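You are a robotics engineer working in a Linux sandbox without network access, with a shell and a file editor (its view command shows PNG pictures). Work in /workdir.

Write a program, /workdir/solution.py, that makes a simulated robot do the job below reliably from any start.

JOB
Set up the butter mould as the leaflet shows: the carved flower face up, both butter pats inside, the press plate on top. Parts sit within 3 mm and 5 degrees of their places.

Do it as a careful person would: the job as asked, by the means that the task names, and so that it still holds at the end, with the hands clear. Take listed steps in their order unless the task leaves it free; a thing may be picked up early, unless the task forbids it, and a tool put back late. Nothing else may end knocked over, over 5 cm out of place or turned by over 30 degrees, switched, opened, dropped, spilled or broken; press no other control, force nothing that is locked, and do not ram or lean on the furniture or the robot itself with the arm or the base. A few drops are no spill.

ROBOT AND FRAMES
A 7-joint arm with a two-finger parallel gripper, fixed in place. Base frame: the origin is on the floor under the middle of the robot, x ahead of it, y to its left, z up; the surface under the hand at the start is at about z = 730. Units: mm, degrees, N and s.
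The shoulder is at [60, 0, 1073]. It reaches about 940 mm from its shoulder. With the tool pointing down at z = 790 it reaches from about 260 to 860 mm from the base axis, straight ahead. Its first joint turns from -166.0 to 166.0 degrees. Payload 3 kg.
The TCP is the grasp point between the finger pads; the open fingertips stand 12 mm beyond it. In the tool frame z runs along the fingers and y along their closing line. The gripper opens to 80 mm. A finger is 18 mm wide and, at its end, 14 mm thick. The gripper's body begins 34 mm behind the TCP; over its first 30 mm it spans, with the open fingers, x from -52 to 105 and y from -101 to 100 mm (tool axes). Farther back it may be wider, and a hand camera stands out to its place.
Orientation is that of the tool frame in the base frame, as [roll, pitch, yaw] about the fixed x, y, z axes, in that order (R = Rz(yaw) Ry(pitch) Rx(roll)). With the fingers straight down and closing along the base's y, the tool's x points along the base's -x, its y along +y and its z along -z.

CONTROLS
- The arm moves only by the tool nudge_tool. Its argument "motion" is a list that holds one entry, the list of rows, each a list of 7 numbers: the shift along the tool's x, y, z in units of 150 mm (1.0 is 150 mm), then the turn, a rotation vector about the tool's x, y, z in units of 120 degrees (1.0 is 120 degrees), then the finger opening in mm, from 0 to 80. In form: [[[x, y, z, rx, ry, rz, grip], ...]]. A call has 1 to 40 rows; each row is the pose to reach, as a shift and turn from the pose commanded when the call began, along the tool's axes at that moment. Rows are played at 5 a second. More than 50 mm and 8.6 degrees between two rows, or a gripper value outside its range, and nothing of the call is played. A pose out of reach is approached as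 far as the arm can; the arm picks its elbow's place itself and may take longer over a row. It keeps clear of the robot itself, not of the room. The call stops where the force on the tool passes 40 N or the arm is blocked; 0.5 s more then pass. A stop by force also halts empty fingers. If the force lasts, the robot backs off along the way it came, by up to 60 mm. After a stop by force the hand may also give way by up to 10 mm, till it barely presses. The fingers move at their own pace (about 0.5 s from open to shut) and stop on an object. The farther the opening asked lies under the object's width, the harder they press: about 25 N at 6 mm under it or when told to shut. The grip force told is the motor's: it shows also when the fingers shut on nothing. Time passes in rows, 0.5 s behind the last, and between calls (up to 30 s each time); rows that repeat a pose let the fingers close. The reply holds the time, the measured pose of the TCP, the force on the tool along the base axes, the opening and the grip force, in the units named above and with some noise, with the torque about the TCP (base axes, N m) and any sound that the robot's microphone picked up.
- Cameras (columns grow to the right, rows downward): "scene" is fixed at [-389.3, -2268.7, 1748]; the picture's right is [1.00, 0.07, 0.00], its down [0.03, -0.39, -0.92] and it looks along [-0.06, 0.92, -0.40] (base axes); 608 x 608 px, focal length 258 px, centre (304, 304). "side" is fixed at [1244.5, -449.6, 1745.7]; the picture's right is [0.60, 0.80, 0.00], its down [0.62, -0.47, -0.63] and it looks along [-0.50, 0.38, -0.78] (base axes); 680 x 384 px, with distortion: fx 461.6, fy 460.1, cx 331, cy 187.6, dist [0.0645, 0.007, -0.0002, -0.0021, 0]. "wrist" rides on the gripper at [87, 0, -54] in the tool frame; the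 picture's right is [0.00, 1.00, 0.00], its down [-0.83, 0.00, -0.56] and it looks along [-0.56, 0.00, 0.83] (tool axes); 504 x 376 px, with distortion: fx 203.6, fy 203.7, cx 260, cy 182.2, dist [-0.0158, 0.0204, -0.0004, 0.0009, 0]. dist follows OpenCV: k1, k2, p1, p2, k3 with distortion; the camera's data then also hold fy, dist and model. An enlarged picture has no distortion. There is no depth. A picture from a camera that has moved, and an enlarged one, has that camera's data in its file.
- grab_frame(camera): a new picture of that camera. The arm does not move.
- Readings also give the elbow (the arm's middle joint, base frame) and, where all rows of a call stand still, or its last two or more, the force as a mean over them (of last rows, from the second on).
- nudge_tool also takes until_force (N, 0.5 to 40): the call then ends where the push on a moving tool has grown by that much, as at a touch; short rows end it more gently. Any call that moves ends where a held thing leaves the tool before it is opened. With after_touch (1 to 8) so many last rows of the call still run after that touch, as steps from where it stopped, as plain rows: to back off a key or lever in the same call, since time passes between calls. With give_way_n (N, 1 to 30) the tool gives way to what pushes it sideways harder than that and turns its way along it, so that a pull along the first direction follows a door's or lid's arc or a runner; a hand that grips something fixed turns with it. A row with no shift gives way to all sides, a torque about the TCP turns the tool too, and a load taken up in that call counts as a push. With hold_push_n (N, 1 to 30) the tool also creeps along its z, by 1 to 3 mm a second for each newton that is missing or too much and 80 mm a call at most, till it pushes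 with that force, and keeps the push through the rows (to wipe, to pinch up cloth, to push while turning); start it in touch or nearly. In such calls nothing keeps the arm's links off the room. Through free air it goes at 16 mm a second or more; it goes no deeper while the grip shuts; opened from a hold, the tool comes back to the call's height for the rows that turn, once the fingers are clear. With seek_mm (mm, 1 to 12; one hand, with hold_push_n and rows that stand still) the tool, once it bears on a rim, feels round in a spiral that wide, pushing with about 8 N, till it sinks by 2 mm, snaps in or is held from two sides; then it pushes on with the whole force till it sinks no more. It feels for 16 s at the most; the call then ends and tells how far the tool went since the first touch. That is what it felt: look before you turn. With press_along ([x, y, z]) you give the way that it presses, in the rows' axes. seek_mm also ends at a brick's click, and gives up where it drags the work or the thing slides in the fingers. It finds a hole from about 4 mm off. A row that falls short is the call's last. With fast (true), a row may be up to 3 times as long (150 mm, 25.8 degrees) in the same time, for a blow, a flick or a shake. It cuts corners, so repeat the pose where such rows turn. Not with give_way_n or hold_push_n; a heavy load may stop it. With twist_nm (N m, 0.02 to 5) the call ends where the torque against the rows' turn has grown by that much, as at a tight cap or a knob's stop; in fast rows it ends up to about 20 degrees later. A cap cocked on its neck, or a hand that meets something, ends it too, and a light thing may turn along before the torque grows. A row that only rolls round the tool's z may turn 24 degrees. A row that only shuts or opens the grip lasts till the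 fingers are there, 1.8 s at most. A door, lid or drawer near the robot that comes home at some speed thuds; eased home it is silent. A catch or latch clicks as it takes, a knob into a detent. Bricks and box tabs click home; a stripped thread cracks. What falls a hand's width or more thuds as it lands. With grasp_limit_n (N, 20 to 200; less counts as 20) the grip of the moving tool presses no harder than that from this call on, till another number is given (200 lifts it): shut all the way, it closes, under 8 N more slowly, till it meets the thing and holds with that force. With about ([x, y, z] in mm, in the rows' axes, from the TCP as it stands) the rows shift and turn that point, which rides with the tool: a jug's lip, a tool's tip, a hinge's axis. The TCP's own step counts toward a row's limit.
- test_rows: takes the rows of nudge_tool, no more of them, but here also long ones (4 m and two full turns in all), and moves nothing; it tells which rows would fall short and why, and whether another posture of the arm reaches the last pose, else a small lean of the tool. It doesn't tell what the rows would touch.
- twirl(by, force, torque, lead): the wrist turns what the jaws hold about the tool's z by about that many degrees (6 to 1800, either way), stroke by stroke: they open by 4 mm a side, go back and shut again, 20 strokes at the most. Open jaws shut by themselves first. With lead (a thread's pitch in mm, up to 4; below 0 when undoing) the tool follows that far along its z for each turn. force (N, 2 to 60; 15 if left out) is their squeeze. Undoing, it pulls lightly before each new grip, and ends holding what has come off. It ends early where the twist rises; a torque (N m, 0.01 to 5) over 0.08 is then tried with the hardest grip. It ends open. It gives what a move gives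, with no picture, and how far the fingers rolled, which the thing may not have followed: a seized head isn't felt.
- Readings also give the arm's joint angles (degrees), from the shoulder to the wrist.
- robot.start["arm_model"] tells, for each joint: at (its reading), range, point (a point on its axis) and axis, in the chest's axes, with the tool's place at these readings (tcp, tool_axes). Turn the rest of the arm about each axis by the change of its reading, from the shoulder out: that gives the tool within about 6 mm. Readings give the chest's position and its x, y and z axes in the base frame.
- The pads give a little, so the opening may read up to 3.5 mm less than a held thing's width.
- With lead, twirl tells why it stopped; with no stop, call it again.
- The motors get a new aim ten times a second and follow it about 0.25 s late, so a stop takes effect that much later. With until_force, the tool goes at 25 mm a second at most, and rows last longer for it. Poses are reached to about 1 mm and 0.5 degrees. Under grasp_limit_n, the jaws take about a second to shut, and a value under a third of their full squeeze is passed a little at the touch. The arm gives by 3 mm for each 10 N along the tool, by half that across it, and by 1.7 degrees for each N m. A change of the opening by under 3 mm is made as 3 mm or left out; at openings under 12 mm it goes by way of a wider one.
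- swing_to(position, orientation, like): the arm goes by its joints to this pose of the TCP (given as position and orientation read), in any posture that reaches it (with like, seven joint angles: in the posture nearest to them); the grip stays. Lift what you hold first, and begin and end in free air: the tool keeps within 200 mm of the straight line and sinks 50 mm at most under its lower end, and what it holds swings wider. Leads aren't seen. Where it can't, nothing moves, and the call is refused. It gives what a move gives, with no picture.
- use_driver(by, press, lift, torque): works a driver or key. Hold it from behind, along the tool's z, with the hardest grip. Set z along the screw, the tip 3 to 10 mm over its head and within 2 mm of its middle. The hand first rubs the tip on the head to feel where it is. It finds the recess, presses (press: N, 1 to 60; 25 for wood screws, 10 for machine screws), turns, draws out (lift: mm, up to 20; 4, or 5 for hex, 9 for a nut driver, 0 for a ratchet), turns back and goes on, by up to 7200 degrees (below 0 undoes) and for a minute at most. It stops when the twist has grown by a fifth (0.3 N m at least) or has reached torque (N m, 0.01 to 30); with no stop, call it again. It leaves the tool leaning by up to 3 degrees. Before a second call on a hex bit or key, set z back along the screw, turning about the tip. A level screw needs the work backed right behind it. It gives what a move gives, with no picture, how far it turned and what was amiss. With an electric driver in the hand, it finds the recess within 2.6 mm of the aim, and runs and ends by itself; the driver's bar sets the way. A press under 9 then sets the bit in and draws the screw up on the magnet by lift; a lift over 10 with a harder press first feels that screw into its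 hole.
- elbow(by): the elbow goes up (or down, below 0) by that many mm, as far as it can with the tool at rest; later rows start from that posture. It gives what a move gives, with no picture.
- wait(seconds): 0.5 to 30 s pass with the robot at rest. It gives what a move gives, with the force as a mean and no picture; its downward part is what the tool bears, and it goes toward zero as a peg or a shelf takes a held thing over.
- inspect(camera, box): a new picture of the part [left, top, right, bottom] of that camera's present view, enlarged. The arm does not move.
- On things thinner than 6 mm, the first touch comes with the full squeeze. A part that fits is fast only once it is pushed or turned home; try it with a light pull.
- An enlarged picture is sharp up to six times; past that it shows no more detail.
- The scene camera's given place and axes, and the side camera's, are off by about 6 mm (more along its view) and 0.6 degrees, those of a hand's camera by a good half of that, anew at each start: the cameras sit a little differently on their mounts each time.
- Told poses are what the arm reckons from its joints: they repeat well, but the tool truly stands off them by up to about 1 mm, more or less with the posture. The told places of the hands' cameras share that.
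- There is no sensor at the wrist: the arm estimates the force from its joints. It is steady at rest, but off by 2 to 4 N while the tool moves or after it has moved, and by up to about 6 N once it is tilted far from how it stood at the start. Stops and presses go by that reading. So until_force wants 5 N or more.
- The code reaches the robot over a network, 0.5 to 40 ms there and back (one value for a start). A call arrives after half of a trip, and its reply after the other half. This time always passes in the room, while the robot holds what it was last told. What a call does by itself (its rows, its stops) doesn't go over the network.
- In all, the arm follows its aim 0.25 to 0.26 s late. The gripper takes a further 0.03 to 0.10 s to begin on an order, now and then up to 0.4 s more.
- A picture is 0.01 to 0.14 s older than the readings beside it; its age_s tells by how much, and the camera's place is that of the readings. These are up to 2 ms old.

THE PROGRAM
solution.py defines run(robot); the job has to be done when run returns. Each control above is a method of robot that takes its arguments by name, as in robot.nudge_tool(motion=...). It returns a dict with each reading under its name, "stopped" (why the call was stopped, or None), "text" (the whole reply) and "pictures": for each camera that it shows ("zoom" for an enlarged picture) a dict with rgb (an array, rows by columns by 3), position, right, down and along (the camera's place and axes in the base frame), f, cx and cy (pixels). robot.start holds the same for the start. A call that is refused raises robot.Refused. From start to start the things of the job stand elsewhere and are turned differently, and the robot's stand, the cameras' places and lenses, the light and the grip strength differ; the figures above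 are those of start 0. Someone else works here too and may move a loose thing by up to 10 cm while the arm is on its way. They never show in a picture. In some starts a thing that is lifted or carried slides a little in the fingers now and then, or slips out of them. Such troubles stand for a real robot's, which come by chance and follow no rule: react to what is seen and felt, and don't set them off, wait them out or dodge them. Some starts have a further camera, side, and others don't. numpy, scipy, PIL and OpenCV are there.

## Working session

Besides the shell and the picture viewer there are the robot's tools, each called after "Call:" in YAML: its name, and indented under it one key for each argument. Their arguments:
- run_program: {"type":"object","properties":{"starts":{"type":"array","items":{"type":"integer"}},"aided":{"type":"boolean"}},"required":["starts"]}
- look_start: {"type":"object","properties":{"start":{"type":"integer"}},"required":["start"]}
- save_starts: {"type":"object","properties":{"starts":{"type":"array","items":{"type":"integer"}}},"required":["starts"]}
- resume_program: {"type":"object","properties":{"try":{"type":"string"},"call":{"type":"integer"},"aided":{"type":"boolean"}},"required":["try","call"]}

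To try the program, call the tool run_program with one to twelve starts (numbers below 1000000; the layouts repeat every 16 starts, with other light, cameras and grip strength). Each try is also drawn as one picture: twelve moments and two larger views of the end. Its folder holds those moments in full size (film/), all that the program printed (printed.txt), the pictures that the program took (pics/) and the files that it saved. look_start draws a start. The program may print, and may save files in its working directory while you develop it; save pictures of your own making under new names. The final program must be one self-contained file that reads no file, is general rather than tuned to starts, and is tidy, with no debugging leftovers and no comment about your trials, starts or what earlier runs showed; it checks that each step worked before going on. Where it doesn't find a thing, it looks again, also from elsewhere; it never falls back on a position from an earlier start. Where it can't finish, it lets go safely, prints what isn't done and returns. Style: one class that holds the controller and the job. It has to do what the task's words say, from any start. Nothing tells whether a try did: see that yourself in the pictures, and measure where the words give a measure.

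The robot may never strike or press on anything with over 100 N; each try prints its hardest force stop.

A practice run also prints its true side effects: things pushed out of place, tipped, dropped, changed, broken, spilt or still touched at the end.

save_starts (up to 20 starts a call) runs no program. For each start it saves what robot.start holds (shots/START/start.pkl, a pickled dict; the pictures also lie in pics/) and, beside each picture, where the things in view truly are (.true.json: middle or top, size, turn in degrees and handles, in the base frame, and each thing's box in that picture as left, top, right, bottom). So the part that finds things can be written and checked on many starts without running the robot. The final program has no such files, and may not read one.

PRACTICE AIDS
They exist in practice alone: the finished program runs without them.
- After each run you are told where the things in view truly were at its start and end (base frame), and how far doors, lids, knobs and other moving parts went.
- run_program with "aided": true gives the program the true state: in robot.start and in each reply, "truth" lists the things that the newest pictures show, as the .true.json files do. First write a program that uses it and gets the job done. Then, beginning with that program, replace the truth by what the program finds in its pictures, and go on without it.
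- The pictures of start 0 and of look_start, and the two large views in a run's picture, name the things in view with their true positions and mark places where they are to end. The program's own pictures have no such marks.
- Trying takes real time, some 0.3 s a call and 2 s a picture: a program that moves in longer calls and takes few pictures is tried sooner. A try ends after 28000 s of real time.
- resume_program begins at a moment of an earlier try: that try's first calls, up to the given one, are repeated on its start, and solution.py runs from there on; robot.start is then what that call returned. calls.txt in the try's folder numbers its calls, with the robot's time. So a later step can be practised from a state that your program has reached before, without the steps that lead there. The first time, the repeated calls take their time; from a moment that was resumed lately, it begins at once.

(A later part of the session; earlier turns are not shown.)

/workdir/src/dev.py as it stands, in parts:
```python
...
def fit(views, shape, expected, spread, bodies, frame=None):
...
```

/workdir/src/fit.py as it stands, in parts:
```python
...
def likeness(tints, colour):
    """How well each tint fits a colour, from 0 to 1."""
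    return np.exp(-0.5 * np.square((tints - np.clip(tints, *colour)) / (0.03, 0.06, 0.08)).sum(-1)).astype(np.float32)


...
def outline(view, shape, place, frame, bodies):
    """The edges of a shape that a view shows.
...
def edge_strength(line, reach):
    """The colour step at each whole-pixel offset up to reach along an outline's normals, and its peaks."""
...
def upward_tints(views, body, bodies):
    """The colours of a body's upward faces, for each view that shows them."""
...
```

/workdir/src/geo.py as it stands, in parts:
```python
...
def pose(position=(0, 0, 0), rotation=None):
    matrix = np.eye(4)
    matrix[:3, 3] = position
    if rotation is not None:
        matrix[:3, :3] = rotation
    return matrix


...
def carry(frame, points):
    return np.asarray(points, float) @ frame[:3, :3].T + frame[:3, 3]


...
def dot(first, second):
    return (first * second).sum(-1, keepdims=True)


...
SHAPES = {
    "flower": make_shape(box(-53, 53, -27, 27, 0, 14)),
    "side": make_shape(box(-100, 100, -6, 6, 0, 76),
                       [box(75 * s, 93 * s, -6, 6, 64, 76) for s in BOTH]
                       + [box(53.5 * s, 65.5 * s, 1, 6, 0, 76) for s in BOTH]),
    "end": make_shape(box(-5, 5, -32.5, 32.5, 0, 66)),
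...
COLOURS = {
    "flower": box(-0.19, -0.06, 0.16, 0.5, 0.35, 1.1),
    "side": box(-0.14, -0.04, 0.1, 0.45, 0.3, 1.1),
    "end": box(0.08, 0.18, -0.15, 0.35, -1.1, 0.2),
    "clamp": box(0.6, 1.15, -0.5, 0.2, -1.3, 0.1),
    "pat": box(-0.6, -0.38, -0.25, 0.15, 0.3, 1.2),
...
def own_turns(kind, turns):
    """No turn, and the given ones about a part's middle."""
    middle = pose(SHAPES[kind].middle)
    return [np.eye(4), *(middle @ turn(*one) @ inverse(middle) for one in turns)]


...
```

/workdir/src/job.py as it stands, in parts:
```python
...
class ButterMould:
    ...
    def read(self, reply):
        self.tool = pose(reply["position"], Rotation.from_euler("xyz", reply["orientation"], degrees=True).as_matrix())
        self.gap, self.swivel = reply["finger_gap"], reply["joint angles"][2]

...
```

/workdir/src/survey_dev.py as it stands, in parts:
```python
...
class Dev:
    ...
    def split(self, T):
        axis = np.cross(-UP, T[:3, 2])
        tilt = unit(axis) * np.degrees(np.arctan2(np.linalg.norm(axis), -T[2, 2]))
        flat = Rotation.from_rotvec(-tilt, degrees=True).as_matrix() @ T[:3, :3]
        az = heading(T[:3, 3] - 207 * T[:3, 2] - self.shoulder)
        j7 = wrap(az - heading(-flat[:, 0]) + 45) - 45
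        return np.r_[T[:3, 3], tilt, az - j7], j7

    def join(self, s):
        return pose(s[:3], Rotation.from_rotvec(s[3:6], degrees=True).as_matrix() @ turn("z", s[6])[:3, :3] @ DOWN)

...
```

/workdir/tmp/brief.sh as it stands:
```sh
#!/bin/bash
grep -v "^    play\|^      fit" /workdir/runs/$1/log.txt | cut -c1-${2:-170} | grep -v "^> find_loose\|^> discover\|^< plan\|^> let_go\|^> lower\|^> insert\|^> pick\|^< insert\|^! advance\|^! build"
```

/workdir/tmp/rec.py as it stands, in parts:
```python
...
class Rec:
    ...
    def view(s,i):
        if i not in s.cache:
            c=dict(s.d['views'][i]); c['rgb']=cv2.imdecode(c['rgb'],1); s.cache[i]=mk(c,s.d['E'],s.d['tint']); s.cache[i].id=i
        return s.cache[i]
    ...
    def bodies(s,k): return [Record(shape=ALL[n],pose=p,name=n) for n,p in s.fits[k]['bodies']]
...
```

```bash
cd /workdir; bash tmp/brief.sh 027_start16 150 | grep -v "^< misfit\|^> check_mould\|^< see_work" | head -90
```

```text
> build  t=0 call=0 cpu=0
> first_survey t=0 call=0 cpu=0
> find_mould t=0 call=0 cpu=0
< find_mould [750.33  38.76 739.79   0.06   0.23 -90.43] E=[-0.05 -2.01 -2.56  0.01 -0.2  -0.24] tint=[-0.03 -0.73  4.31] board=[-0.24 10.19 -0.07  0.
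< find_loose pat [285.63 -86.7    1.28  -1.62  -0.5  -17.67] mid [ 662.15 -246.2   761.3 ] s=0.98 c=1.00 e=0.51 n=315
< find_loose pat [182.78  -0.05   1.98   2.01   2.97 130.1 ] mid [ 749.48 -145.    762.15] s=0.98 c=1.00 e=0.57 n=459
< find_loose clamp [380.24 -81.18  -3.68   3.98   6.83 137.81] mid [ 668.07 -343.12  760.87] s=0.88 c=1.00 e=0.54 n=576
< find_loose clamp [ 234.35 -158.7    -9.37   -1.51    1.    113.06] mid [ 590.55 -194.19  755.96] s=0.88 c=1.00 e=0.57 n=846
< find_loose flower [179.86 105.29   1.32   0.26  -0.89  80.46] mid [ 854.2  -141.85  747.32] s=0.86 c=0.99 e=0.68 n=844
< find_loose press [340.82  75.27   1.1   -1.51  -2.54  75.8 ] mid [ 823.01 -302.22  748.63] s=0.85 c=0.99 e=0.60 n=541
< first_survey 
   side [-254.79   36.22    1.82    0.15   -0.2     0.56] seat=None racked=True
   side [-254.71   92.29    1.43    0.27   -0.4     0.51] seat=None racked=True
   end [-262.11  -66.24    1.77    0.21   -0.21   -0.04] seat=None racked=True
   end [-317.82  -66.34    1.65    0.21   -0.03    0.15] seat=None racked=True
   pat [285.74 -85.86   0.68   0.14  -0.17 -17.53] seat=None racked=False
   pat [184.47   0.69   0.52  -0.15  -0.22 129.96] seat=None racked=False
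   clamp [380.24 -81.18  -3.68   3.98   6.83 137.81] seat=None racked=False
   clamp [ 234.06 -157.74   -9.63   -0.12   -0.22  113.29] seat=None racked=False
   flower [179.97 105.79   0.71  -0.03  -0.24  80.47] seat=None racked=False
   press [340.44  75.36   1.16  -0.03  -0.24  75.9 ] seat=None racked=False
> advance flower t=89 call=61 cpu=81
< pick gap=53.3 at [ 854.93 -141.69  739.71   -0.     -0.01  -10.02]
! insert: RuntimeError('the flower plate was dropped for practice')
> free_hand t=137 call=71 cpu=82
> build  t=141 call=73 cpu=82
> survey  t=141 call=73 cpu=82
< find_loose flower [158.23  96.45   0.46   0.06  -0.85  91.83] mid [ 845.48 -120.21  747.53] s=0.87 c=0.94 e=0.59 n=895
< survey 
   side [-254.85   36.21    1.89    0.09   -0.07    0.56] seat=None racked=True
   side [-254.78   92.27    1.43    0.2    -0.27    0.51] seat=None racked=True
   end [-262.16  -66.25    1.98    0.14   -0.07   -0.03] seat=None racked=True
   end [-317.87  -66.36    1.99    0.14    0.1     0.16] seat=None racked=True
   pat [285.77 -85.06  -0.38   0.05  -0.05 -16.74] seat=None racked=False
   pat [182.95   1.91  -0.41  -0.03  -0.07 128.5 ] seat=None racked=False
   clamp [380.35 -81.02  -5.19   4.01   7.43 137.89] seat=None racked=False
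   clamp [ 234.28 -157.09  -10.49   -0.03   -0.07  112.97] seat=None racked=False
   press [340.51  75.77  -0.21   0.01  -0.08  75.95] seat=None racked=False
   flower [158.36  96.9   -0.35  -0.    -0.08  91.72] seat=None racked=False
> advance flower t=173 call=97 cpu=104
< pick gap=53.3 at [ 846.34 -119.97  739.71    0.     -0.01    1.16]
< lower True [  1.42  -0.2   30.84  -0.37   0.34 180.  ]
> check_placed flower 0 t=227 call=117 cpu=105
> advance side t=243 call=130 cpu=106
< pick gap=11.8 at [788.02 294.04 741.86  -0.02  -0.04 -90.45]
! insert: RuntimeError('the side board was dropped for practice')
> free_hand t=262 call=139 cpu=109
> build  t=265 call=141 cpu=109
> survey  t=265 call=141 cpu=109
< find_loose side [-207.81   22.76   99.98   -0.55  175.71   -0.51] mid [774.17 243.8  802.35] s=0.84 c=0.92 e=0.57 n=1601
< survey 
   side [-254.74   91.75    1.57    0.09   -0.09   -0.11] seat=None racked=True
   end [-261.94  -66.47    1.73    0.04    0.02   -0.  ] seat=None racked=True
   end [-317.5   -66.59    1.45    0.04    0.19    0.32] seat=None racked=True
   pat [286.05 -84.97  -0.58  -0.03   0.   -16.76] seat=None racked=False
   pat [183.25   2.03  -0.61  -0.     0.04 128.48] seat=None racked=False
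   clamp [380.63 -80.96  -5.5    4.05   7.54 137.86] seat=None racked=False
   clamp [ 234.53 -157.    -10.55   -0.01    0.03  112.95] seat=None racked=False
   press [340.83  75.85  -0.67  -0.01   0.02  75.94] seat=None racked=False
   flower [  0.  -0.  30.  -0.  -0. 180.] seat=0 racked=False
   side [-207.95   23.4   100.09   -0.3   176.01   -0.53] seat=None racked=False
> advance side t=297 call=165 cpu=140
> make_way side t=297 call=165 cpu=143
> carry_aside side  t=297 call=165 cpu=143
< carry_aside False
> carry_aside side  t=297 call=165 cpu=147
< pick gap=11.8 at [773.76 246.84 839.65 125.84 124.86  -5.59]
> set_down   t=342 call=171 cpu=192
< carry_aside True
> advance side t=361 call=180 cpu=192
< pick gap=11.8 at [844.23 295.02 746.31  -0.4   -0.63 -90.45]
< lower True [  0.11 -33.27  21.34   0.22   0.21   0.19]
> check_placed side 1 t=409 call=202 cpu=195
> advance side t=421 call=214 cpu=196
> make_way side t=421 call=214 cpu=196
> carry_aside side  t=421 call=214 cpu=196
< pick gap=11.8 at [493.51 289.77 829.7   70.05  68.79 -70.05]
> set_down   t=437 call=220 cpu=200
< carry_aside True
> advance side t=461 call=231 cpu=201
< pick gap=11.8 at [492.01 251.81 729.7    0.     0.   -90.33]
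< lower True [ -0.35  34.01  19.29   1.06  -0.23 179.93]
> check_placed side 0 t=505 call=253 cpu=202
> advance end t=516 call=265 cpu=203
< pick gap=10.0 at [685.51 300.58 741.69   0.01   0.02 -90.31]
! insert: RuntimeError('the end board was dropped for practice')
> build  t=537 call=275 cpu=205
> survey  t=537 call=275 cpu=205
< find_loose end [-151.27  -25.72    4.09   17.45  -88.85   18.16] mid [713.15 220.85 744.83] s=0.90 c=1.00 e=0.60 n=675
< survey 
```

```bash
cd /workdir; grep -n "fit#360" -B3 -A6 runs/027_start22/log.txt | cut -c1-220; ls runs/027_start22
```

```text
896-> pick end   t=825 call=418 cpu=250
897-    play 9 [-158.8  -29.2  142.4] err [-0.26  0.15  0.42] gap=80.1 g=0.1 F=[1.4, 0.4, 2.5] str=621 J=[-112, -48, 139, 88, 12, 66, -62] 
898-    play 9 u [-158.44  -29.2    93.41] err [0.01 0.15 0.56] gap=80.1 g=0.1 F=[1.4, 1.2, 0.7] str=621 J=[-115, -51, 143, 88, 12, 62, -60] 
899:      fit#360 end v [120] [-184.82  -29.31   -0.72  -91.48   -0.02 -154.8 ] d [-1.22  0.21 -3.3   0.03 -0.8   0.12] s=0.96 e=0.08 n=90
900-! pick: RuntimeError('the end board is no longer where it was')
901-! carry_aside: RuntimeError('the end board is no longer where it was')
902-! make_way: RuntimeError('the end board is no longer where it was')
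903-! advance: RuntimeError('the end board is no longer where it was')
904-! build: RuntimeError('the end board is no longer where it was')
905-> free_hand t=850 call=422 cpu=250
calls.txt
film
film.png
log.txt
pics
printed.txt
rec.pkl
solution.py
```

```bash
cd /workdir; export OMP_NUM_THREADS=1; python3 tmp/rec.py 027_start22 2 v120 360; cat > tmp/t40.py <<'E'
exec(open('/workdir/tmp/rec.py').read().split("if __name__")[0])
r=Rec('027_start22'); f=r.fits[360]; v=r.view(120)
b=Record(shape=SHAPES['end'],pose=f['pose'])
for t in upward_tints([v],b,r.bodies(360)): print(len(t),np.percentile(t,[10,50,90],axis=0), likeness(t,COLOURS['end']).mean())
print(f['pose'])
E
python3 tmp/t40.py
```

```text
100 [[0.06 0.43 0.41]
 [0.07 0.52 0.55]
 [0.09 0.56 0.66]] 0.0062834574
[[ -0.    -1.     0.   620.47]
 [  0.48  -0.    -0.88 374.11]
 [  0.88  -0.     0.48 739.51]
 [  0.     0.     0.     1.  ]]
```

View /workdir/tmp/a.png

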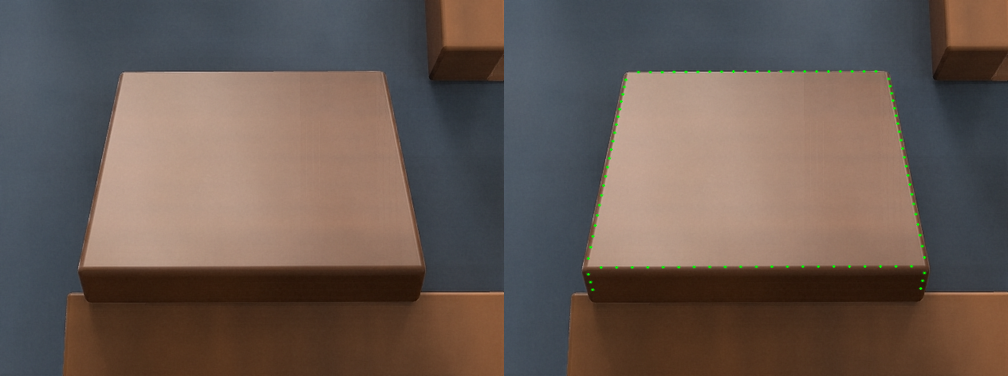

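```bash
cd /workdir; export OMP_NUM_THREADS=1; cat > tmp/t41.py <<'E'
exec(open('/workdir/tmp/rec.py').read().split("if __name__")[0])
T=own_turns('side',[(a,180) for a in 'zyx'])
for run in sys.argv[1:]:
    r=Rec(run); print(run)
    for k,f in enumerate(r.fits):
        if f['name']=='side' and tuple(f['spread']) in ((4,4,2,3,3,3),(4,4,3,3,3,4),(2,2,1.5,2,2,2)):
            vs=[r.view(i) for i in f['views']]; B=r.bodies(k)
            fs=[fit(vs,SHAPES['side'],f['pose']@t,(1.5,1.5,1,1,1,1),B,pose(carry(f['pose'],SHAPES['side'].middle))) for t in T]
            print(k,f['views'],np.round(carry(f['pose'],SHAPES['side'].middle)),' | '.join(f"{x.support:.2f} {x.error:.2f} {x.points}" for x in fs), '->',np.argmax([x.support-.3*x.error for x in fs]))
        r.cache={} if len(r.cache)>10 else r.cache
E
python3 tmp/t41.py 027_start16 027_start22 2>&1 | cut -c1-150 | head -80
```

```text
027_start16
120 [41] [788. 292. 782.] 0.97 0.13 163 | 0.87 0.16 162 | 0.99 0.18 131 | 0.84 0.18 131 -> 0
162 [43, 45, 47] [775. 244. 802.] 0.84 0.34 325 | 0.62 0.39 430 | 0.91 0.39 350 | 0.70 0.42 463 -> 2
163 [51] [773. 244. 802.] 0.97 0.17 105 | 0.81 0.23 105 | 0.99 0.12 131 | 0.87 0.17 130 -> 2
166 [53] [492. 253. 833.] 0.97 0.03 60 | 0.96 0.03 60 | 0.94 0.06 66 | 0.93 0.06 66 -> 0
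168 [54] [844. 295. 784.] 0.94 0.12 130 | 0.86 0.11 130 | 0.93 0.10 105 | 0.84 0.10 106 -> 0
185 [60, 62, 64] [716.  38. 798.] 0.87 0.35 664 | 0.73 0.38 717 | 0.83 0.35 580 | 0.68 0.38 631 -> 0
186 [65] [492. 254. 831.] 0.88 0.21 130 | 0.85 0.22 130 | 0.91 0.19 113 | 0.88 0.19 113 -> 2
190 [67] [493. 253. 770.] 0.92 0.17 170 | 0.81 0.21 167 | 0.97 0.14 137 | 0.84 0.16 137 -> 2
192 [68] [491. 252. 769.] 0.85 0.20 162 | 0.78 0.22 170 | 0.95 0.16 137 | 0.85 0.19 140 -> 2
210 [74, 76, 78] [716.  39. 798.] 0.89 0.37 668 | 0.74 0.40 726 | 0.86 0.37 576 | 0.68 0.41 634 -> 0
211 [74, 76, 78] [785.  38. 798.] 0.77 0.39 771 | 0.71 0.37 590 | 0.89 0.38 674 | 0.83 0.34 496 -> 2
233 [81, 83, 85] [716.  39. 798.] 0.89 0.37 666 | 0.73 0.41 721 | 0.85 0.37 580 | 0.68 0.41 636 -> 0
234 [81, 83, 85] [785.  38. 798.] 0.79 0.38 766 | 0.70 0.38 590 | 0.90 0.37 672 | 0.82 0.34 498 -> 2
262 [95, 97, 99] [716.  39. 798.] 0.89 0.37 633 | 0.73 0.42 717 | 0.85 0.38 549 | 0.67 0.43 638 -> 0
263 [95, 97, 99] [785.  38. 798.] 0.78 0.38 721 | 0.69 0.40 587 | 0.91 0.37 619 | 0.83 0.36 484 -> 2
302 [109, 111, 113] [717.  37. 798.] 0.49 0.55 606 | 0.47 0.57 745 | 0.46 0.56 537 | 0.47 0.56 658 -> 0
305 [109, 111, 113] [785.  39. 798.] 0.80 0.38 628 | 0.70 0.40 585 | 0.94 0.37 518 | 0.83 0.37 473 -> 2
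306 [114] [710.  38. 799.] 0.93 0.25 184 | 0.80 0.26 167 | 0.90 0.27 155 | 0.76 0.24 139 -> 0
340 [125, 127, 129] [716.  38. 798.] 0.89 0.37 580 | 0.73 0.42 706 | 0.87 0.35 503 | 0.67 0.41 631 -> 0
341 [125, 127, 129] [784.  38. 799.] 0.61 0.52 658 | 0.59 0.51 588 | 0.64 0.51 546 | 0.68 0.44 483 -> 3
344 [130] [791.  39. 799.] 0.79 0.30 186 | 0.71 0.29 167 | 0.90 0.25 155 | 0.77 0.20 139 -> 2
363 [136, 138, 140] [718.  39. 798.] 0.91 0.37 589 | 0.74 0.42 715 | 0.86 0.36 494 | 0.67 0.42 621 -> 0
364 [136, 138, 140] [787.  39. 799.] 0.79 0.38 627 | 0.70 0.41 580 | 0.91 0.36 523 | 0.84 0.37 473 -> 2
392 [143, 145, 147] [718.  39. 798.] 0.89 0.38 590 | 0.73 0.43 713 | 0.86 0.36 496 | 0.68 0.43 623 -> 0
393 [143, 145, 147] [787.  39. 799.] 0.80 0.38 631 | 0.71 0.40 581 | 0.91 0.37 522 | 0.84 0.37 476 -> 2
506 [174, 176, 178] [718.  39. 798.] 0.89 0.37 590 | 0.74 0.43 706 | 0.87 0.35 489 | 0.68 0.42 607 -> 0
507 [174, 176, 178] [787.  38. 798.] 0.80 0.40 655 | 0.70 0.41 588 | 0.90 0.39 547 | 0.82 0.39 478 -> 2
621 [202, 204, 206] [718.  39. 798.] 0.90 0.36 590 | 0.74 0.41 712 | 0.87 0.35 495 | 0.67 0.41 613 -> 0
622 [202, 204, 206] [787.  38. 798.] 0.78 0.39 658 | 0.70 0.39 588 | 0.90 0.38 545 | 0.82 0.37 476 -> 2
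736 [230, 232, 234] [717.  39. 798.] 0.89 0.37 590 | 0.72 0.42 716 | 0.87 0.36 493 | 0.67 0.42 624 -> 0
737 [230, 232, 234] [787.  38. 799.] 0.80 0.39 658 | 0.71 0.40 591 | 0.92 0.38 546 | 0.82 0.38 479 -> 2
851 [258, 260, 262] [717.  39. 798.] 0.89 0.37 590 | 0.74 0.42 705 | 0.86 0.36 490 | 0.68 0.42 606 -> 0
852 [258, 260, 262] [787.  38. 798.] 0.78 0.41 660 | 0.72 0.41 580 | 0.88 0.40 552 | 0.82 0.39 475 -> 2
966 [286, 288, 290] [717.  39. 798.] 0.89 0.37 591 | 0.72 0.43 714 | 0.87 0.35 489 | 0.67 0.42 617 -> 0
967 [286, 288, 290] [786.  38. 798.] 0.80 0.38 658 | 0.71 0.39 588 | 0.93 0.37 542 | 0.83 0.37 475 -> 2
1081 [314, 316, 318] [717.  39. 798.] 0.89 0.36 589 | 0.73 0.41 714 | 0.88 0.34 489 | 0.66 0.42 612 -> 0
1082 [314, 316, 318] [786.  38. 798.] 0.79 0.39 655 | 0.70 0.40 588 | 0.93 0.38 544 | 0.82 0.37 476 -> 2
1193 [342, 344, 346] [717.  39. 798.] 0.90 0.37 589 | 0.73 0.42 712 | 0.87 0.36 490 | 0.67 0.42 606 -> 0
1194 [342, 344, 346] [787.  38. 798.] 0.79 0.39 658 | 0.72 0.40 589 | 0.91 0.38 549 | 0.84 0.37 477 -> 2
1305 [370, 372, 374] [718.  39. 798.] 0.89 0.36 590 | 0.73 0.42 713 | 0.88 0.35 497 | 0.68 0.42 623 -> 0
1306 [370, 372, 374] [787.  38. 798.] 0.79 0.38 657 | 0.71 0.39 586 | 0.91 0.37 547 | 0.83 0.36 473 -> 2
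1417 [398, 400, 402] [717.  39. 798.] 0.90 0.38 589 | 0.73 0.42 719 | 0.88 0.36 494 | 0.67 0.42 631 -> 0
1418 [398, 400, 402] [787.  38. 798.] 0.79 0.37 661 | 0.71 0.38 590 | 0.92 0.38 548 | 0.82 0.37 479 -> 2
1528 [426, 428, 430] [717.  39. 798.] 0.89 0.35 593 | 0.74 0.40 715 | 0.85 0.35 489 | 0.67 0.42 613 -> 0
1529 [426, 428, 430] [786.  37. 798.] 0.79 0.37 657 | 0.73 0.38 581 | 0.91 0.36 547 | 0.83 0.36 480 -> 2
1642 [454, 456, 458] [717.  39. 798.] 0.89 0.36 591 | 0.73 0.41 716 | 0.86 0.35 489 | 0.67 0.41 614 -> 0
1643 [454, 456, 458] [787.  38. 798.] 0.80 0.36 660 | 0.71 0.38 590 | 0.93 0.36 549 | 0.83 0.35 480 -> 2
027_start22
121 [38] [687. 444. 781.] 0.98 0.09 152 | 0.85 0.13 151 | 0.97 0.14 128 | 0.85 0.19 124 -> 0
164 [48] [743. 446. 780.] 1.00 0.10 141 | 0.85 0.15 141 | 1.00 0.14 120 | 0.82 0.21 120 -> 0
219 [67] [394. 366. 769.] 0.98 0.14 147 | 0.85 0.21 147 | 0.97 0.20 123 | 0.81 0.26 123 -> 0
257 [74] [393. 366. 768.] 0.98 0.14 153 | 0.87 0.20 152 | 0.97 0.20 128 | 0.86 0.25 125 -> 0
275 [80, 82, 84] [616. 189. 798.] 0.94 0.30 698 | 0.76 0.34 752 | 0.91 0.33 608 | 0.71 0.36 660 -> 0
276 [85] [650. 410. 770.] 0.81 0.21 296 | 0.78 0.16 165 | 0.90 0.21 292 | 0.93 0.18 159 -> 3
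279 [87] [391. 370. 830.] 0.77 0.22 158 | 0.80 0.12 97 | 0.94 0.25 160 | 0.92 0.18 98 -> 2
281 [88] [389. 370. 831.] 0.93 0.14 119 | 0.88 0.14 119 | 0.98 0.11 105 | 0.92 0.11 105 -> 2
285 [90] [411. 190. 769.] 0.93 0.12 176 | 0.83 0.17 173 | 0.99 0.08 138 | 0.87 0.12 136 -> 2
287 [91] [410. 190. 768.] 0.93 0.14 153 | 0.81 0.17 153 | 0.97 0.11 125 | 0.84 0.12 125 -> 2
305 [97, 99, 101] [616. 189. 798.] 0.95 0.29 699 | 0.78 0.33 754 | 0.91 0.31 613 | 0.72 0.34 665 -> 0
306 [97, 99, 101] [684. 189. 798.] 0.79 0.35 743 | 0.69 0.40 598 | 0.91 0.31 654 | 0.79 0.34 508 -> 2
329 [104, 106, 108] [616. 189. 798.] 0.95 0.29 700 | 0.78 0.33 754 | 0.91 0.32 613 | 0.73 0.36 660 -> 0
330 [104, 106, 108] [684. 189. 798.] 0.79 0.37 742 | 0.66 0.40 599 | 0.91 0.32 652 | 0.77 0.36 508 -> 2
358 [115, 117, 119] [616. 189. 798.] 0.94 0.29 664 | 0.77 0.33 754 | 0.90 0.31 580 | 0.71 0.35 658 -> 0
359 [115, 117, 119] [685. 189. 798.] 0.81 0.37 696 | 0.72 0.40 594 | 0.91 0.33 597 | 0.84 0.37 497 -> 2
390 [122, 124, 126] [616. 189. 798.] 0.95 0.29 664 | 0.77 0.33 742 | 0.91 0.32 569 | 0.72 0.37 655 -> 0
391 [122, 124, 126] [685. 189. 798.] 0.78 0.39 696 | 0.70 0.42 596 | 0.91 0.34 597 | 0.79 0.38 497 -> 2
410 [132, 134, 136] [616. 189. 798.] 0.94 0.30 665 | 0.77 0.33 748 | 0.90 0.33 574 | 0.72 0.35 667 -> 0
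411 [132, 134, 136] [685. 189. 798.] 0.76 0.39 696 | 0.67 0.42 596 | 0.89 0.34 597 | 0.79 0.38 497 -> 2
430 [142, 144, 146] [616. 189. 798.] 0.94 0.30 663 | 0.76 0.33 746 | 0.91 0.34 579 | 0.72 0.37 664 -> 0
431 [142, 144, 146] [685. 189. 798.] 0.80 0.39 699 | 0.72 0.41 595 | 0.89 0.34 598 | 0.84 0.37 496 -> 2
450 [152, 154, 156] [616. 189. 798.] 0.94 0.30 664 | 0.77 0.34 754 | 0.90 0.32 579 | 0.72 0.37 669 -> 0
451 [152, 154, 156] [684. 189. 798.] 0.78 0.38 698 | 0.70 0.41 596 | 0.91 0.33 599 | 0.83 0.36 497 -> 2
470 [162, 164, 166] [616. 189. 798.] 0.94 0.31 666 | 0.77 0.34 753 | 0.91 0.33 574 | 0.72 0.37 659 -> 0
471 [162, 164, 166] [684. 189. 798.] 0.75 0.38 696 | 0.63 0.41 596 | 0.88 0.32 598 | 0.75 0.37 497 -> 2
492 [172, 174, 176] [616. 189. 798.] 0.96 0.28 664 | 0.78 0.32 753 | 0.92 0.31 571 | 0.72 0.36 659 -> 0
493 [172, 174, 176] [685. 189. 798.] 0.77 0.39 701 | 0.72 0.41 596 | 0.90 0.33 596 | 0.83 0.37 497 -> 2
512 [182, 184, 186] [616. 189. 798.] 0.94 0.29 666 | 0.77 0.33 748 | 0.91 0.31 572 | 0.72 0.35 655 -> 0
513 [182, 184, 186] [684. 189. 798.] 0.76 0.38 697 | 0.69 0.42 596 | 0.89 0.32 599 | 0.78 0.37 497 -> 2
532 [192, 194, 196] [616. 189. 798.] 0.94 0.30 665 | 0.77 0.34 754 | 0.91 0.32 572 | 0.72 0.36 658 -> 0
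```

```bash
cd /workdir; export OMP_NUM_THREADS=1; python3 tmp/rec.py 027_start16 3 v41 120 v51 163 v67 190
```

```text
(no output)
```

View /workdir/tmp/a.png

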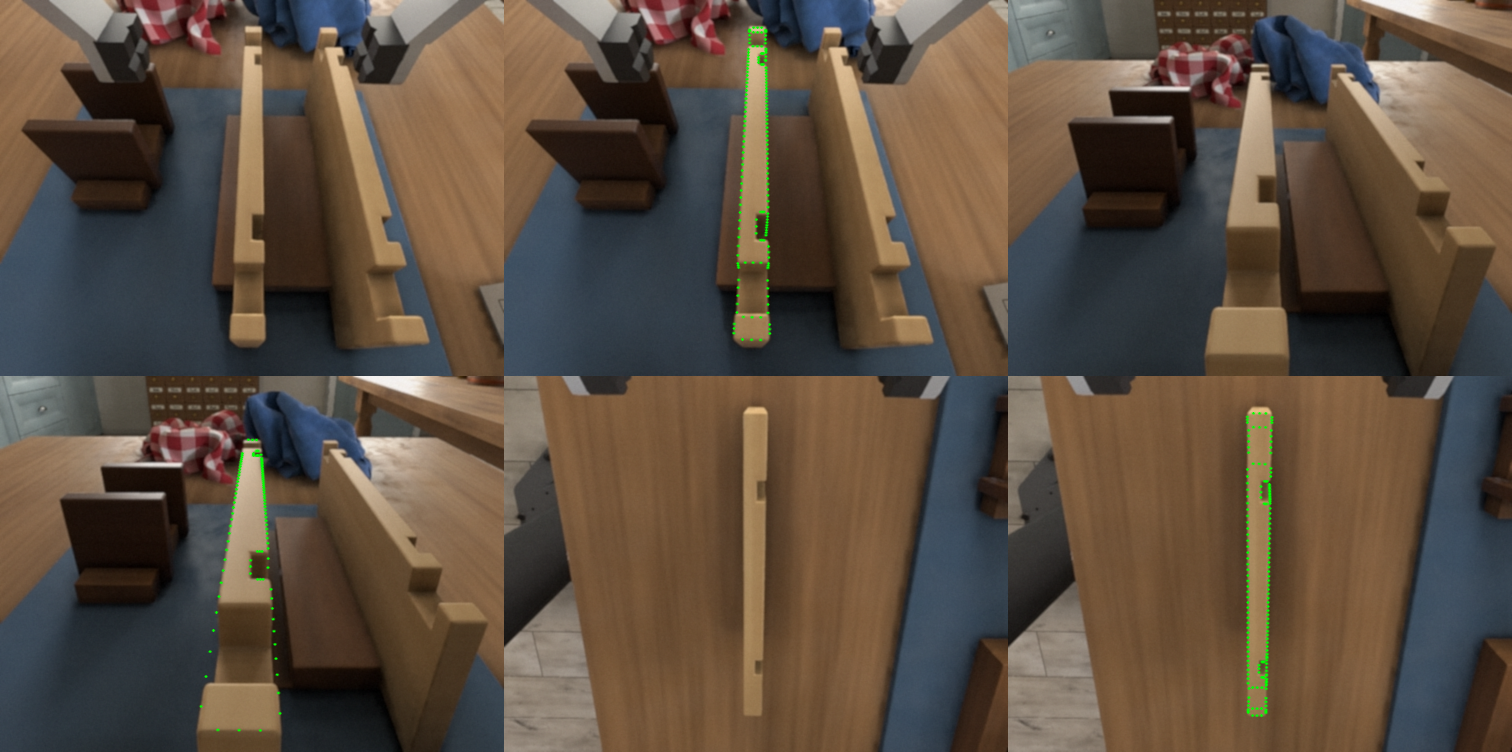

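```bash
cd /workdir; export OMP_NUM_THREADS=1; cat > tmp/t42.py <<'E'
exec(open('/workdir/tmp/rec.py').read().split("if __name__")[0])
T=own_turns('side',[(a,180) for a in 'zyx'])
def telling_edges(views, shape, places, bodies):
    scores = np.zeros((len(places),)*2)
    for view in views:
        lines = [outline(view, shape, place, place, bodies) for place in places]
        for (i, line), (j, other) in permutations(enumerate(lines), 2):
            if len(line.pixels) > 2:
                offsets = (line.pixels[:, None] - other.pixels) / np.maximum(line.scale, 1.2)[:, None, None]
                shared = (np.abs(dot(offsets, line.normal[:, None])[...,0]) < 1.5) & (np.linalg.norm(offsets, axis=-1) < 4) & (np.abs(line.normal @ other.normal.T) > 0.9)
                strength, peaks = edge_strength(line, 8)
                near = np.abs(np.arange(-8, 9)) <= np.maximum(line.scale, 1.5)[:, None]
                met = (peaks * near).max(1)
                scores[i, j] += (line.weight * (met - 0.55))[~shared.any(1)].sum()
    return scores - scores.T
for run in sys.argv[1:]:
    r=Rec(run); print(run); seen=0
    for k,f in enumerate(r.fits):
        if f['name']=='side' and tuple(f['spread']) in ((4,4,2,3,3,3),(4,4,3,3,3,4),(2,2,1.5,2,2,2)):
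            if len(f['views'])>1:
                seen+=1
                if seen>6: continue
            vs=[r.view(i) for i in f['views']]; B=r.bodies(k)
            S=telling_edges(vs,SHAPES['side'],[f['pose']@t for t in T],B)
            print(k,f['views'],np.round(carry(f['pose'],SHAPES['side'].middle)),f"s={f['support']:.2f}",np.round(S[0,1:],1),'->',S.min(1).argmax(), np.round(np.sort(S[S.min(1).argmax()])[1],1))
        r.cache={} if len(r.cache)>10 else r.cache
E
python3 tmp/t42.py 027_start16 027_start22 027_start19 026_start17 026_start19 2>&1 | cut -c1-150 | head -80
```

```text
027_start16
120 [41] [788. 292. 782.] s=0.97 [12.6  4.4 17. ] -> 0 4.4
162 [43, 45, 47] [775. 244. 802.] s=0.84 [34.2 -8.5 25.3] -> 2 8.5
163 [51] [773. 244. 802.] s=0.97 [15.2 -4.9 10.2] -> 2 4.9
166 [53] [492. 253. 833.] s=0.97 [1.1 0.8 0.5] -> 0 0.5
168 [54] [844. 295. 784.] s=0.94 [10.2  2.2 12. ] -> 0 2.2
185 [60, 62, 64] [716.  38. 798.] s=0.87 [60.4 10.1 69.5] -> 0 10.1
186 [65] [492. 254. 831.] s=0.90 [ 2.6 -1.7  0.9] -> 2 1.7
190 [67] [493. 253. 770.] s=0.92 [13.6 -4.8  8.9] -> 2 4.8
192 [68] [491. 252. 769.] s=0.85 [13.7 -5.2  8.4] -> 2 5.2
210 [74, 76, 78] [716.  39. 798.] s=0.89 [59.4 14.3 73.6] -> 0 14.3
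211 [74, 76, 78] [785.  38. 798.] s=0.78 [ 28.1 -51.4 -22. ] -> 2 28.1
233 [81, 83, 85] [716.  39. 798.] s=0.87 [55.1 11.9 67.6] -> 0 11.9
234 [81, 83, 85] [785.  38. 798.] s=0.77 [ 38.4 -52.1 -12.5] -> 2 38.4
306 [114] [710.  38. 799.] s=0.93 [18.2  8.  25.3] -> 0 8.0
344 [130] [791.  39. 799.] s=0.80 [14.7 -5.3  9.4] -> 2 5.3
027_start22
121 [38] [687. 444. 781.] s=0.98 [13.5  2.3 16.4] -> 0 2.3
164 [48] [743. 446. 780.] s=1.00 [15.   3.2 18. ] -> 0 3.2
219 [67] [394. 366. 769.] s=0.98 [13.3  3.2 16.3] -> 0 3.2
257 [74] [393. 366. 768.] s=0.98 [ 9.9  4.  14.4] -> 0 4.0
275 [80, 82, 84] [616. 189. 798.] s=0.92 [70.8 25.  96.3] -> 0 25.0
276 [85] [650. 410. 770.] s=0.81 [ 18.3 -20.1   0. ] -> 2 18.3
279 [87] [391. 370. 830.] s=0.86 [15.6 -9.4  7.1] -> 2 9.4
281 [88] [389. 370. 831.] s=0.93 [ 3.7 -1.7  2. ] -> 2 1.7
285 [90] [411. 190. 769.] s=0.93 [12.9 -5.   7.9] -> 2 5.0
287 [91] [410. 190. 768.] s=0.93 [17.  -4.6 12.9] -> 2 4.6
305 [97, 99, 101] [616. 189. 798.] s=0.94 [68.8 29.2 96.7] -> 0 29.2
306 [97, 99, 101] [684. 189. 798.] s=0.77 [ 55.3 -47.3  10.7] -> 2 47.3
329 [104, 106, 108] [616. 189. 798.] s=0.95 [68.3 32.4 96.7] -> 0 32.4
330 [104, 106, 108] [684. 189. 798.] s=0.78 [ 54.9 -46.7   9.1] -> 2 46.7
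358 [115, 117, 119] [616. 189. 798.] s=0.93 [67.5 29.8 92.2] -> 0 29.8
027_start19
125 [38] [312. 729. 781.] s=0.97 [13.4  4.5 17.7] -> 0 4.5
168 [48] [352. 768. 780.] s=0.98 [14.3  5.3 19.8] -> 0 5.3
186 [54, 56, 58] [441. 499. 798.] s=0.86 [59.9 12.3 74.7] -> 0 12.3
187 [59] [313. 677. 769.] s=0.80 [ 16.6 -20.   -1.6] -> 2 16.6
190 [61] [100. 495. 830.] s=0.80 [ 13.9 -10.5   3.5] -> 2 10.5
192 [62] [ 98. 492. 831.] s=0.91 [ 1.9 -1.9  0. ] -> 2 1.9
196 [64] [294. 354. 770.] s=0.92 [14.4 -5.1  9.3] -> 2 5.1
198 [65] [295. 354. 769.] s=0.89 [16.2 -5.2 11.1] -> 2 5.2
259 [86] [ 98. 495. 769.] s=0.87 [12.9 -5.1  7.2] -> 2 5.1
271 [88, 90, 92] [441. 498. 798.] s=0.87 [58.4 12.  73.8] -> 0 12.0
272 [93] [ 98. 494. 770.] s=0.87 [14.1 -5.   9.4] -> 2 5.0
333 [114] [ 98. 496. 769.] s=0.86 [11.9 -5.2  6.2] -> 2 5.2
345 [116, 118, 120] [441. 498. 798.] s=0.87 [62.5  8.6 74.4] -> 0 8.6
346 [121] [ 98. 496. 769.] s=0.87 [15.  -4.7 10.1] -> 2 4.7
364 [127, 129, 131] [441. 498. 798.] s=0.89 [64.3 12.9 80.5] -> 0 12.9
365 [127, 129, 131] [490. 545. 798.] s=0.81 [ 55.8 -50.    6. ] -> 2 50.0
399 [134, 136, 138] [441. 498. 797.] s=0.89 [59.9 18.4 80.7] -> 0 18.4
026_start17
95 [31] [277. 766. 781.] s=0.98 [15.7  5.  19.3] -> 0 5.0
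113 [37, 39, 41] [407. 536. 799.] s=0.92 [74.  21.7 96.5] -> 0 21.7
114 [42] [316. 806. 780.] s=0.97 [13.8  2.4 16.2] -> 0 2.4
132 [48, 50, 52] [407. 536. 798.] s=0.93 [69.9 26.1 94.2] -> 0 26.1
133 [48, 50, 52] [455. 584. 798.] s=0.90 [45.9 19.7 67.4] -> 0 19.7
155 [55, 57, 59] [407. 536. 799.] s=0.93 [71.1 24.9 96.9] -> 0 24.9
156 [55, 57, 59] [455. 584. 799.] s=0.90 [35.7 21.6 59.4] -> 0 21.6
184 [69, 71, 73] [407. 536. 799.] s=0.93 [67.9 23.9 91.5] -> 0 23.9
026_start19
91 [31] [313. 729. 781.] s=0.97 [12.4  4.5 16.8] -> 0 4.5
109 [37, 39, 41] [442. 498. 798.] s=0.86 [59.8 11.4 73.3] -> 0 11.4
110 [42] [352. 769. 780.] s=0.98 [15.8  2.4 18.6] -> 0 2.4
128 [48, 50, 52] [442. 498. 798.] s=0.90 [59.5 15.3 74.2] -> 0 15.3
129 [48, 50, 52] [491. 546. 798.] s=0.87 [37.3 16.3 55.1] -> 0 16.3
149 [55, 57, 59] [442. 498. 798.] s=0.89 [53.8 18.8 75.1] -> 0 18.8
150 [55, 57, 59] [491. 546. 798.] s=0.87 [35.  14.3 53.4] -> 0 14.3
177 [69, 71, 73] [442. 498. 798.] s=0.88 [56.9 14.6 73.5] -> 0 14.6
```

```bash
cd /workdir; grep -n "would not go in" runs/02[4-7]*/log.txt | grep "insert" | cut -c1-120; n=$(grep -n "insert: RuntimeError('the side board would not" runs/027_start19/log.txt | head -1 | cut -d: -f1); sed -n "$((n-95)),$((n))p" runs/027_start19/log.txt | grep -v "fit#.*mould" | cut -c1-175 | head -60
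```

```text
runs/027_start16/log.txt:1239:! insert: RuntimeError('the clamp would not go in')
runs/027_start16/log.txt:1482:! insert: RuntimeError('the clamp would not go in')
runs/027_start16/log.txt:1725:! insert: RuntimeError('the clamp would not go in')
runs/027_start16/log.txt:1968:! insert: RuntimeError('the clamp would not go in')
runs/027_start16/log.txt:2211:! insert: RuntimeError('the clamp would not go in')
runs/027_start16/log.txt:2454:! insert: RuntimeError('the clamp would not go in')
runs/027_start16/log.txt:2697:! insert: RuntimeError('the clamp would not go in')
runs/027_start16/log.txt:2938:! insert: RuntimeError('the clamp would not go in')
runs/027_start16/log.txt:3181:! insert: RuntimeError('the clamp would not go in')
runs/027_start16/log.txt:3422:! insert: RuntimeError('the clamp would not go in')
runs/027_start16/log.txt:3663:! insert: RuntimeError('the clamp would not go in')
runs/027_start16/log.txt:3906:! insert: RuntimeError('the clamp would not go in')
runs/027_start19/log.txt:636:! insert: RuntimeError('the side board would not go in')
runs/027_start19/log.txt:830:! insert: RuntimeError('the side board would not go in')
runs/027_start19/log.txt:1445:! insert: RuntimeError('the clamp would not go in')
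runs/027_start19/log.txt:1688:! insert: RuntimeError('the clamp would not go in')
runs/027_start19/log.txt:1934:! insert: RuntimeError('the clamp would not go in')
runs/027_start19/log.txt:2177:! insert: RuntimeError('the clamp would not go in')
runs/027_start19/log.txt:2420:! insert: RuntimeError('the clamp would not go in')
runs/027_start19/log.txt:2663:! insert: RuntimeError('the clamp would not go in')
runs/027_start19/log.txt:2906:! insert: RuntimeError('the clamp would not go in')
runs/027_start19/log.txt:3149:! insert: RuntimeError('the clamp would not go in')
runs/027_start19/log.txt:3395:! insert: RuntimeError('the clamp would not go in')
runs/027_start19/log.txt:3638:! insert: RuntimeError('the clamp would not go in')
runs/027_start22/log.txt:490:! insert: RuntimeError('the side board would not go in')
    play 20 u [ 3.56 36.3  84.91] err [-0.2   0.35  0.17] gap=12.1 g=19.9 F=[0.2, -0.8, -3.3] str=612 J=[48, 44, 4, 90, -4, 46, 99] 
    play 20 u [ 1.45 34.3  80.21] err [ 0.22  0.01 -0.13] gap=12.1 g=19.7 F=[0.1, 0.6, -1.4] str=611 J=[49, 44, 3, 90, -4, 46, 100] 
    play 1 u [ 1.38 34.38 80.11] err [ 0.1  -0.07 -0.28] gap=12.1 g=19.5 F=[0.5, 0.1, -1.1] str=612 J=[49, 44, 3, 90, -4, 46, 100] 
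      fit#218 side v [72] [ -0.24  33.86  26.6    0.06   0.11 179.85] d [ 0.23 -0.06  0.33 -0.07 -0.14 -0.03] s=0.86 e=0.15 n=85
      fit#219 side v [72] [ -0.44  33.86  26.66   0.16   0.12 179.86] d [ 0.43 -0.06  0.38 -0.07 -0.2  -0.02] s=0.86 e=0.15 n=85
< see_work seat [  0.  34.  20.   0.  -0. 180.] grip [  -1.59   -0.45   53.51   -1.54    0.86 -179.57]
> lower   t=540 call=255 cpu=201
    play 2 u [ 0.18 34.95 77.69] err [ 1.24  0.31 -7.2 ] gap=12.1 g=20.1 F=[-0.4, 0.8, -0.1] str=612 J=[49, 45, 3, 90, -5, 46, 100] stopped in row 3: the force on the tool cha
< lower False [  -1.26   34.53   24.17    0.24    0.05 -180.  ]
    play 7 [  0.38  34.89 105.29] err [-0.21 -0.07  0.23] gap=12.1 g=19.6 F=[-0.1, -1.2, -2.9] str=611 J=[49, 42, 3, 91, -4, 48, 100] 
    play 1 u [  1.64  37.16 105.19] err [-0.05  0.21  0.32] gap=12.1 g=19.7 F=[0.3, -1.8, -2.3] str=613 J=[49, 42, 3, 90, -4, 48, 99] 
      fit#221 side v [73] [   0.47   36.78   51.37    0.93    0.14 -179.99] d [-0.27 -0.04 -0.3  -0.06  0.44  0.  ] s=0.86 e=0.17 n=87
      fit#222 side v [73] [   0.79   36.79   51.43    1.22    0.15 -179.98] d [-0.6  -0.05 -0.24 -0.06  0.62  0.01] s=0.86 e=0.16 n=87
< see_work seat [ -0.  34.  20.   0.  -0. 180.] grip [  -1.72   -0.47   53.8    -0.85    0.94 -179.58]
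    play 3 u [ 2.37 36.86 89.94] err [-0.65 -0.11 -0.14] gap=12.1 g=20.0 F=[-0.6, 0.5, -0.6] str=614 J=[49, 44, 4, 90, -4, 47, 99] 
      fit#224 side v [74] [  0.58  36.48  36.27  -0.08   0.2  179.93] d [-0.01 -0.22  0.12 -0.02  0.12 -0.02] s=0.86 e=0.14 n=87
      fit#225 side v [74] [  0.71  36.48  36.35  -0.23   0.2  179.94] d [-0.14 -0.23  0.21 -0.02  0.22 -0.02] s=0.86 e=0.14 n=86
< see_work seat [  0.  34.  20.  -0.   0. 180.] grip [  -1.83   -0.27   53.68   -0.65    0.98 -179.56]
    play 20 u [ 4.16 36.04 85.37] err [-0.08 -0.04 -0.44] gap=12.1 g=19.7 F=[-0.2, -1.0, -3.2] str=613 J=[49, 44, 3, 90, -4, 46, 99] 
    play 20 u [ 2.54 34.82 80.57] err [-0.5   0.72 -0.64] gap=12.1 g=20.0 F=[0.5, -1.4, -3.8] str=612 J=[49, 44, 3, 90, -4, 46, 99] 
    play 1 u [ 1.91 34.32 79.66] err [-0.08  0.05  0.01] gap=12.1 g=19.5 F=[2.3, -0.3, -3.0] str=612 J=[49, 44, 3, 90, -4, 46, 99] 
      fit#227 side v [75] [  0.19  33.86  26.33  -0.02  -0.17 179.96] d [-0.08  0.21  0.34 -0.09 -0.02  0.05] s=0.85 e=0.15 n=85
      fit#228 side v [75] [  0.59  33.88  26.5   -0.4   -0.17 179.98] d [-0.48  0.19  0.51 -0.09  0.23  0.07] s=0.85 e=0.14 n=85
< see_work seat [  0.  34.  20.   0.   0. 180.] grip [  -1.74   -0.56   53.33   -0.68    1.12 -179.6 ]
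> lower   t=556 call=265 cpu=202
    play 2 u [ 1.36 35.27 78.24] err [ 0.39  0.45 -7.92] gap=12.1 g=20.1 F=[0.7, -1.9, 0.6] str=612 J=[49, 45, 3, 90, -4, 46, 99] stopped in row 3: the force on the tool chang
< lower False [ -0.1   34.81  24.9   -0.47  -0.16 179.95]
    play 7 [  1.49  35.   104.94] err [-0.14 -0.28  0.4 ] gap=12.1 g=19.8 F=[0.8, -0.6, -4.0] str=611 J=[49, 42, 3, 91, -4, 48, 99] 
    play 1 u [  1.47  37.4  105.44] err [ 0.26  0.34 -0.12] gap=12.1 g=20.4 F=[-0.7, -0.3, -3.3] str=613 J=[49, 42, 3, 90, -4, 48, 99] 
      fit#230 side v [76] [  0.33  37.08  51.57  -1.24  -0.19 179.96] d [-0.31 -0.15 -0.53 -0.02  0.49  0.02] s=0.85 e=0.16 n=87
      fit#231 side v [76] [  0.51  37.08  51.54  -1.37  -0.19 179.96] d [-0.49 -0.14 -0.57 -0.02  0.57  0.02] s=0.85 e=0.15 n=87
< see_work seat [  0.  34.  20.  -0.  -0. 180.] grip [  -1.89   -0.43   53.85    0.09    1.15 -179.62]
    play 3 u [ 1.55 37.21 89.54] err [0.34 0.29 0.3 ] gap=12.1 g=19.7 F=[2.3, -0.1, -2.6] str=614 J=[49, 44, 4, 90, -3, 47, 98] 
      fit#233 side v [77] [  0.02  36.76  35.53  -0.19  -0.04 179.91] d [-0.26  0.01 -0.16 -0.04  0.01 -0.  ] s=0.86 e=0.13 n=87
      fit#234 side v [77] [  0.19  36.75  35.51  -0.3   -0.04 179.9 ] d [-0.43  0.01 -0.18 -0.05  0.08 -0.  ] s=0.86 e=0.13 n=87
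< see_work seat [ -0.  34.  20.   0.  -0. 180.] grip [  -1.64   -0.48   54.01    0.11    1.22 -179.62]
    play 20 u [ 4.18 36.51 85.35] err [ 0.09 -0.07 -0.09] gap=12.1 g=20.5 F=[0.2, -1.4, -1.9] str=614 J=[48, 44, 3, 90, -3, 47, 98] 
    play 20 u [ 2.14 34.59 80.35] err [-0.24  0.32 -0.1 ] gap=12.1 g=19.9 F=[0.4, -0.1, 0.1] str=613 J=[49, 45, 4, 90, -3, 46, 98] 
    play 1 u [ 2.   34.59 80.25] err [-0.36  0.11 -0.24] gap=12.1 g=20.0 F=[0.8, 0.1, -0.2] str=612 J=[49, 45, 4, 90, -3, 46, 98] 
      fit#236 side v [78] [  0.14  34.21  26.45   0.04   0.01 179.97] d [ 0.05 -0.13  0.2  -0.03  0.15 -0.03] s=0.86 e=0.12 n=87
      fit#237 side v [78] [  0.26  34.22  26.57  -0.13   0.01 179.98] d [-0.07 -0.15  0.33 -0.03  0.26 -0.02] s=0.86 e=0.12 n=87
< see_work seat [ -0.  34.  20.  -0.   0. 180.] grip [  -1.83   -0.38   53.8     0.35    1.27 -179.59]
> lower   t=572 call=275 cpu=202
    play 2 u [ 1.04 35.28 78.2 ] err [ 0.83  0.33 -7.4 ] gap=12.1 g=20.0 F=[0.4, -0.4, 0.2] str=613 J=[49, 45, 3, 90, -3, 46, 98] stopped in row 3: the force on the tool chang
< lower False [  -0.55   34.89   24.39    0.41   -0.02 -179.98]
    play 7 [  1.65  36.07 105.1 ] err [-0.64  0.79  0.7 ] gap=12.1 g=20.2 F=[0.2, -2.1, -4.1] str=612 J=[49, 42, 3, 90, -3, 48, 98] 
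    play 1 u [  2.35  36.78 106.  ] err [-0.52 -0.11 -0.2 ] gap=12.1 g=19.8 F=[0.6, -1.6, -4.4] str=612 J=[49, 42, 3, 90, -3, 48, 98] 
      fit#239 side v [79] [   1.12   36.29   52.17    1.21    0.26 -179.9 ] d [-0.36  0.19 -0.02 -0.08  0.51  0.08] s=0.85 e=0.14 n=88
      fit#240 side v [79] [   1.79   36.32   52.47    1.89    0.27 -179.86] d [-1.03  0.16  0.27 -0.08  0.94  0.1 ] s=0.85 e=0.14 n=87
< see_work seat [ -0.  34.  20.   0.   0. 180.] grip [  -1.95   -0.64   53.8     1.15    1.38 -179.66]
    play 3 u [ 1.89 37.63 89.87] err [ 0.06  0.49 -0.08] gap=12.1 g=20.0 F=[0.9, -0.6, -1.5] str=614 J=[48, 44, 4, 90, -2, 47, 98] 
      fit#242 side v [80] [  0.15  37.21  36.04  -0.09   0.15 179.91] d [-0.12 -0.3  -0.03  0.01 -0.05 -0.07] s=0.86 e=0.14 n=87
      fit#243 side v [80] [  0.28  37.21  36.04  -0.18   0.15 179.91] d [-0.25 -0.3  -0.03  0.01  0.01 -0.07] s=0.86 e=0.14 n=87
< see_work seat [  0.  34.  20.  -0.   0. 180.] grip [  -1.79   -0.33   53.83    1.07    1.37 -179.58]
    play 20 u [ 4.24 36.55 84.97] err [0.25 0.07 0.11] gap=12.1 g=20.0 F=[0.0, 0.1, -4.0] str=614 J=[48, 44, 4, 90, -2, 47, 97] 
    play 20 u [ 1.43 34.42 80.17] err [ 0.63  0.3  -0.09] gap=12.1 g=20.4 F=[1.8, 2.0, -2.2] str=611 J=[48, 44, 4, 91, -2, 46, 98] 
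    play 1 u [ 1.57 34.42 80.07] err [ 0.23  0.08 -0.24] gap=12.1 g=19.7 F=[1.9, 2.0, -2.1] str=611 J=[48, 44, 4, 91, -2, 46, 98] 
      fit#245 side v [81] [  0.01  34.1   26.14  -0.    -0.35 179.99] d [-0.29  0.13 -0.1  -0.07  0.07  0.01] s=0.85 e=0.13 n=88
      fit#246 side v [81] [  0.33  34.11  26.18  -0.25  -0.36 180.  ] d [-0.61  0.13 -0.06 -0.07  0.23  0.02] s=0.85 e=0.13 n=88
< see_work seat [  0.  34.  20.   0.   0. 180.] grip [  -1.56   -0.53   53.93    1.18    1.47 -179.59]
```

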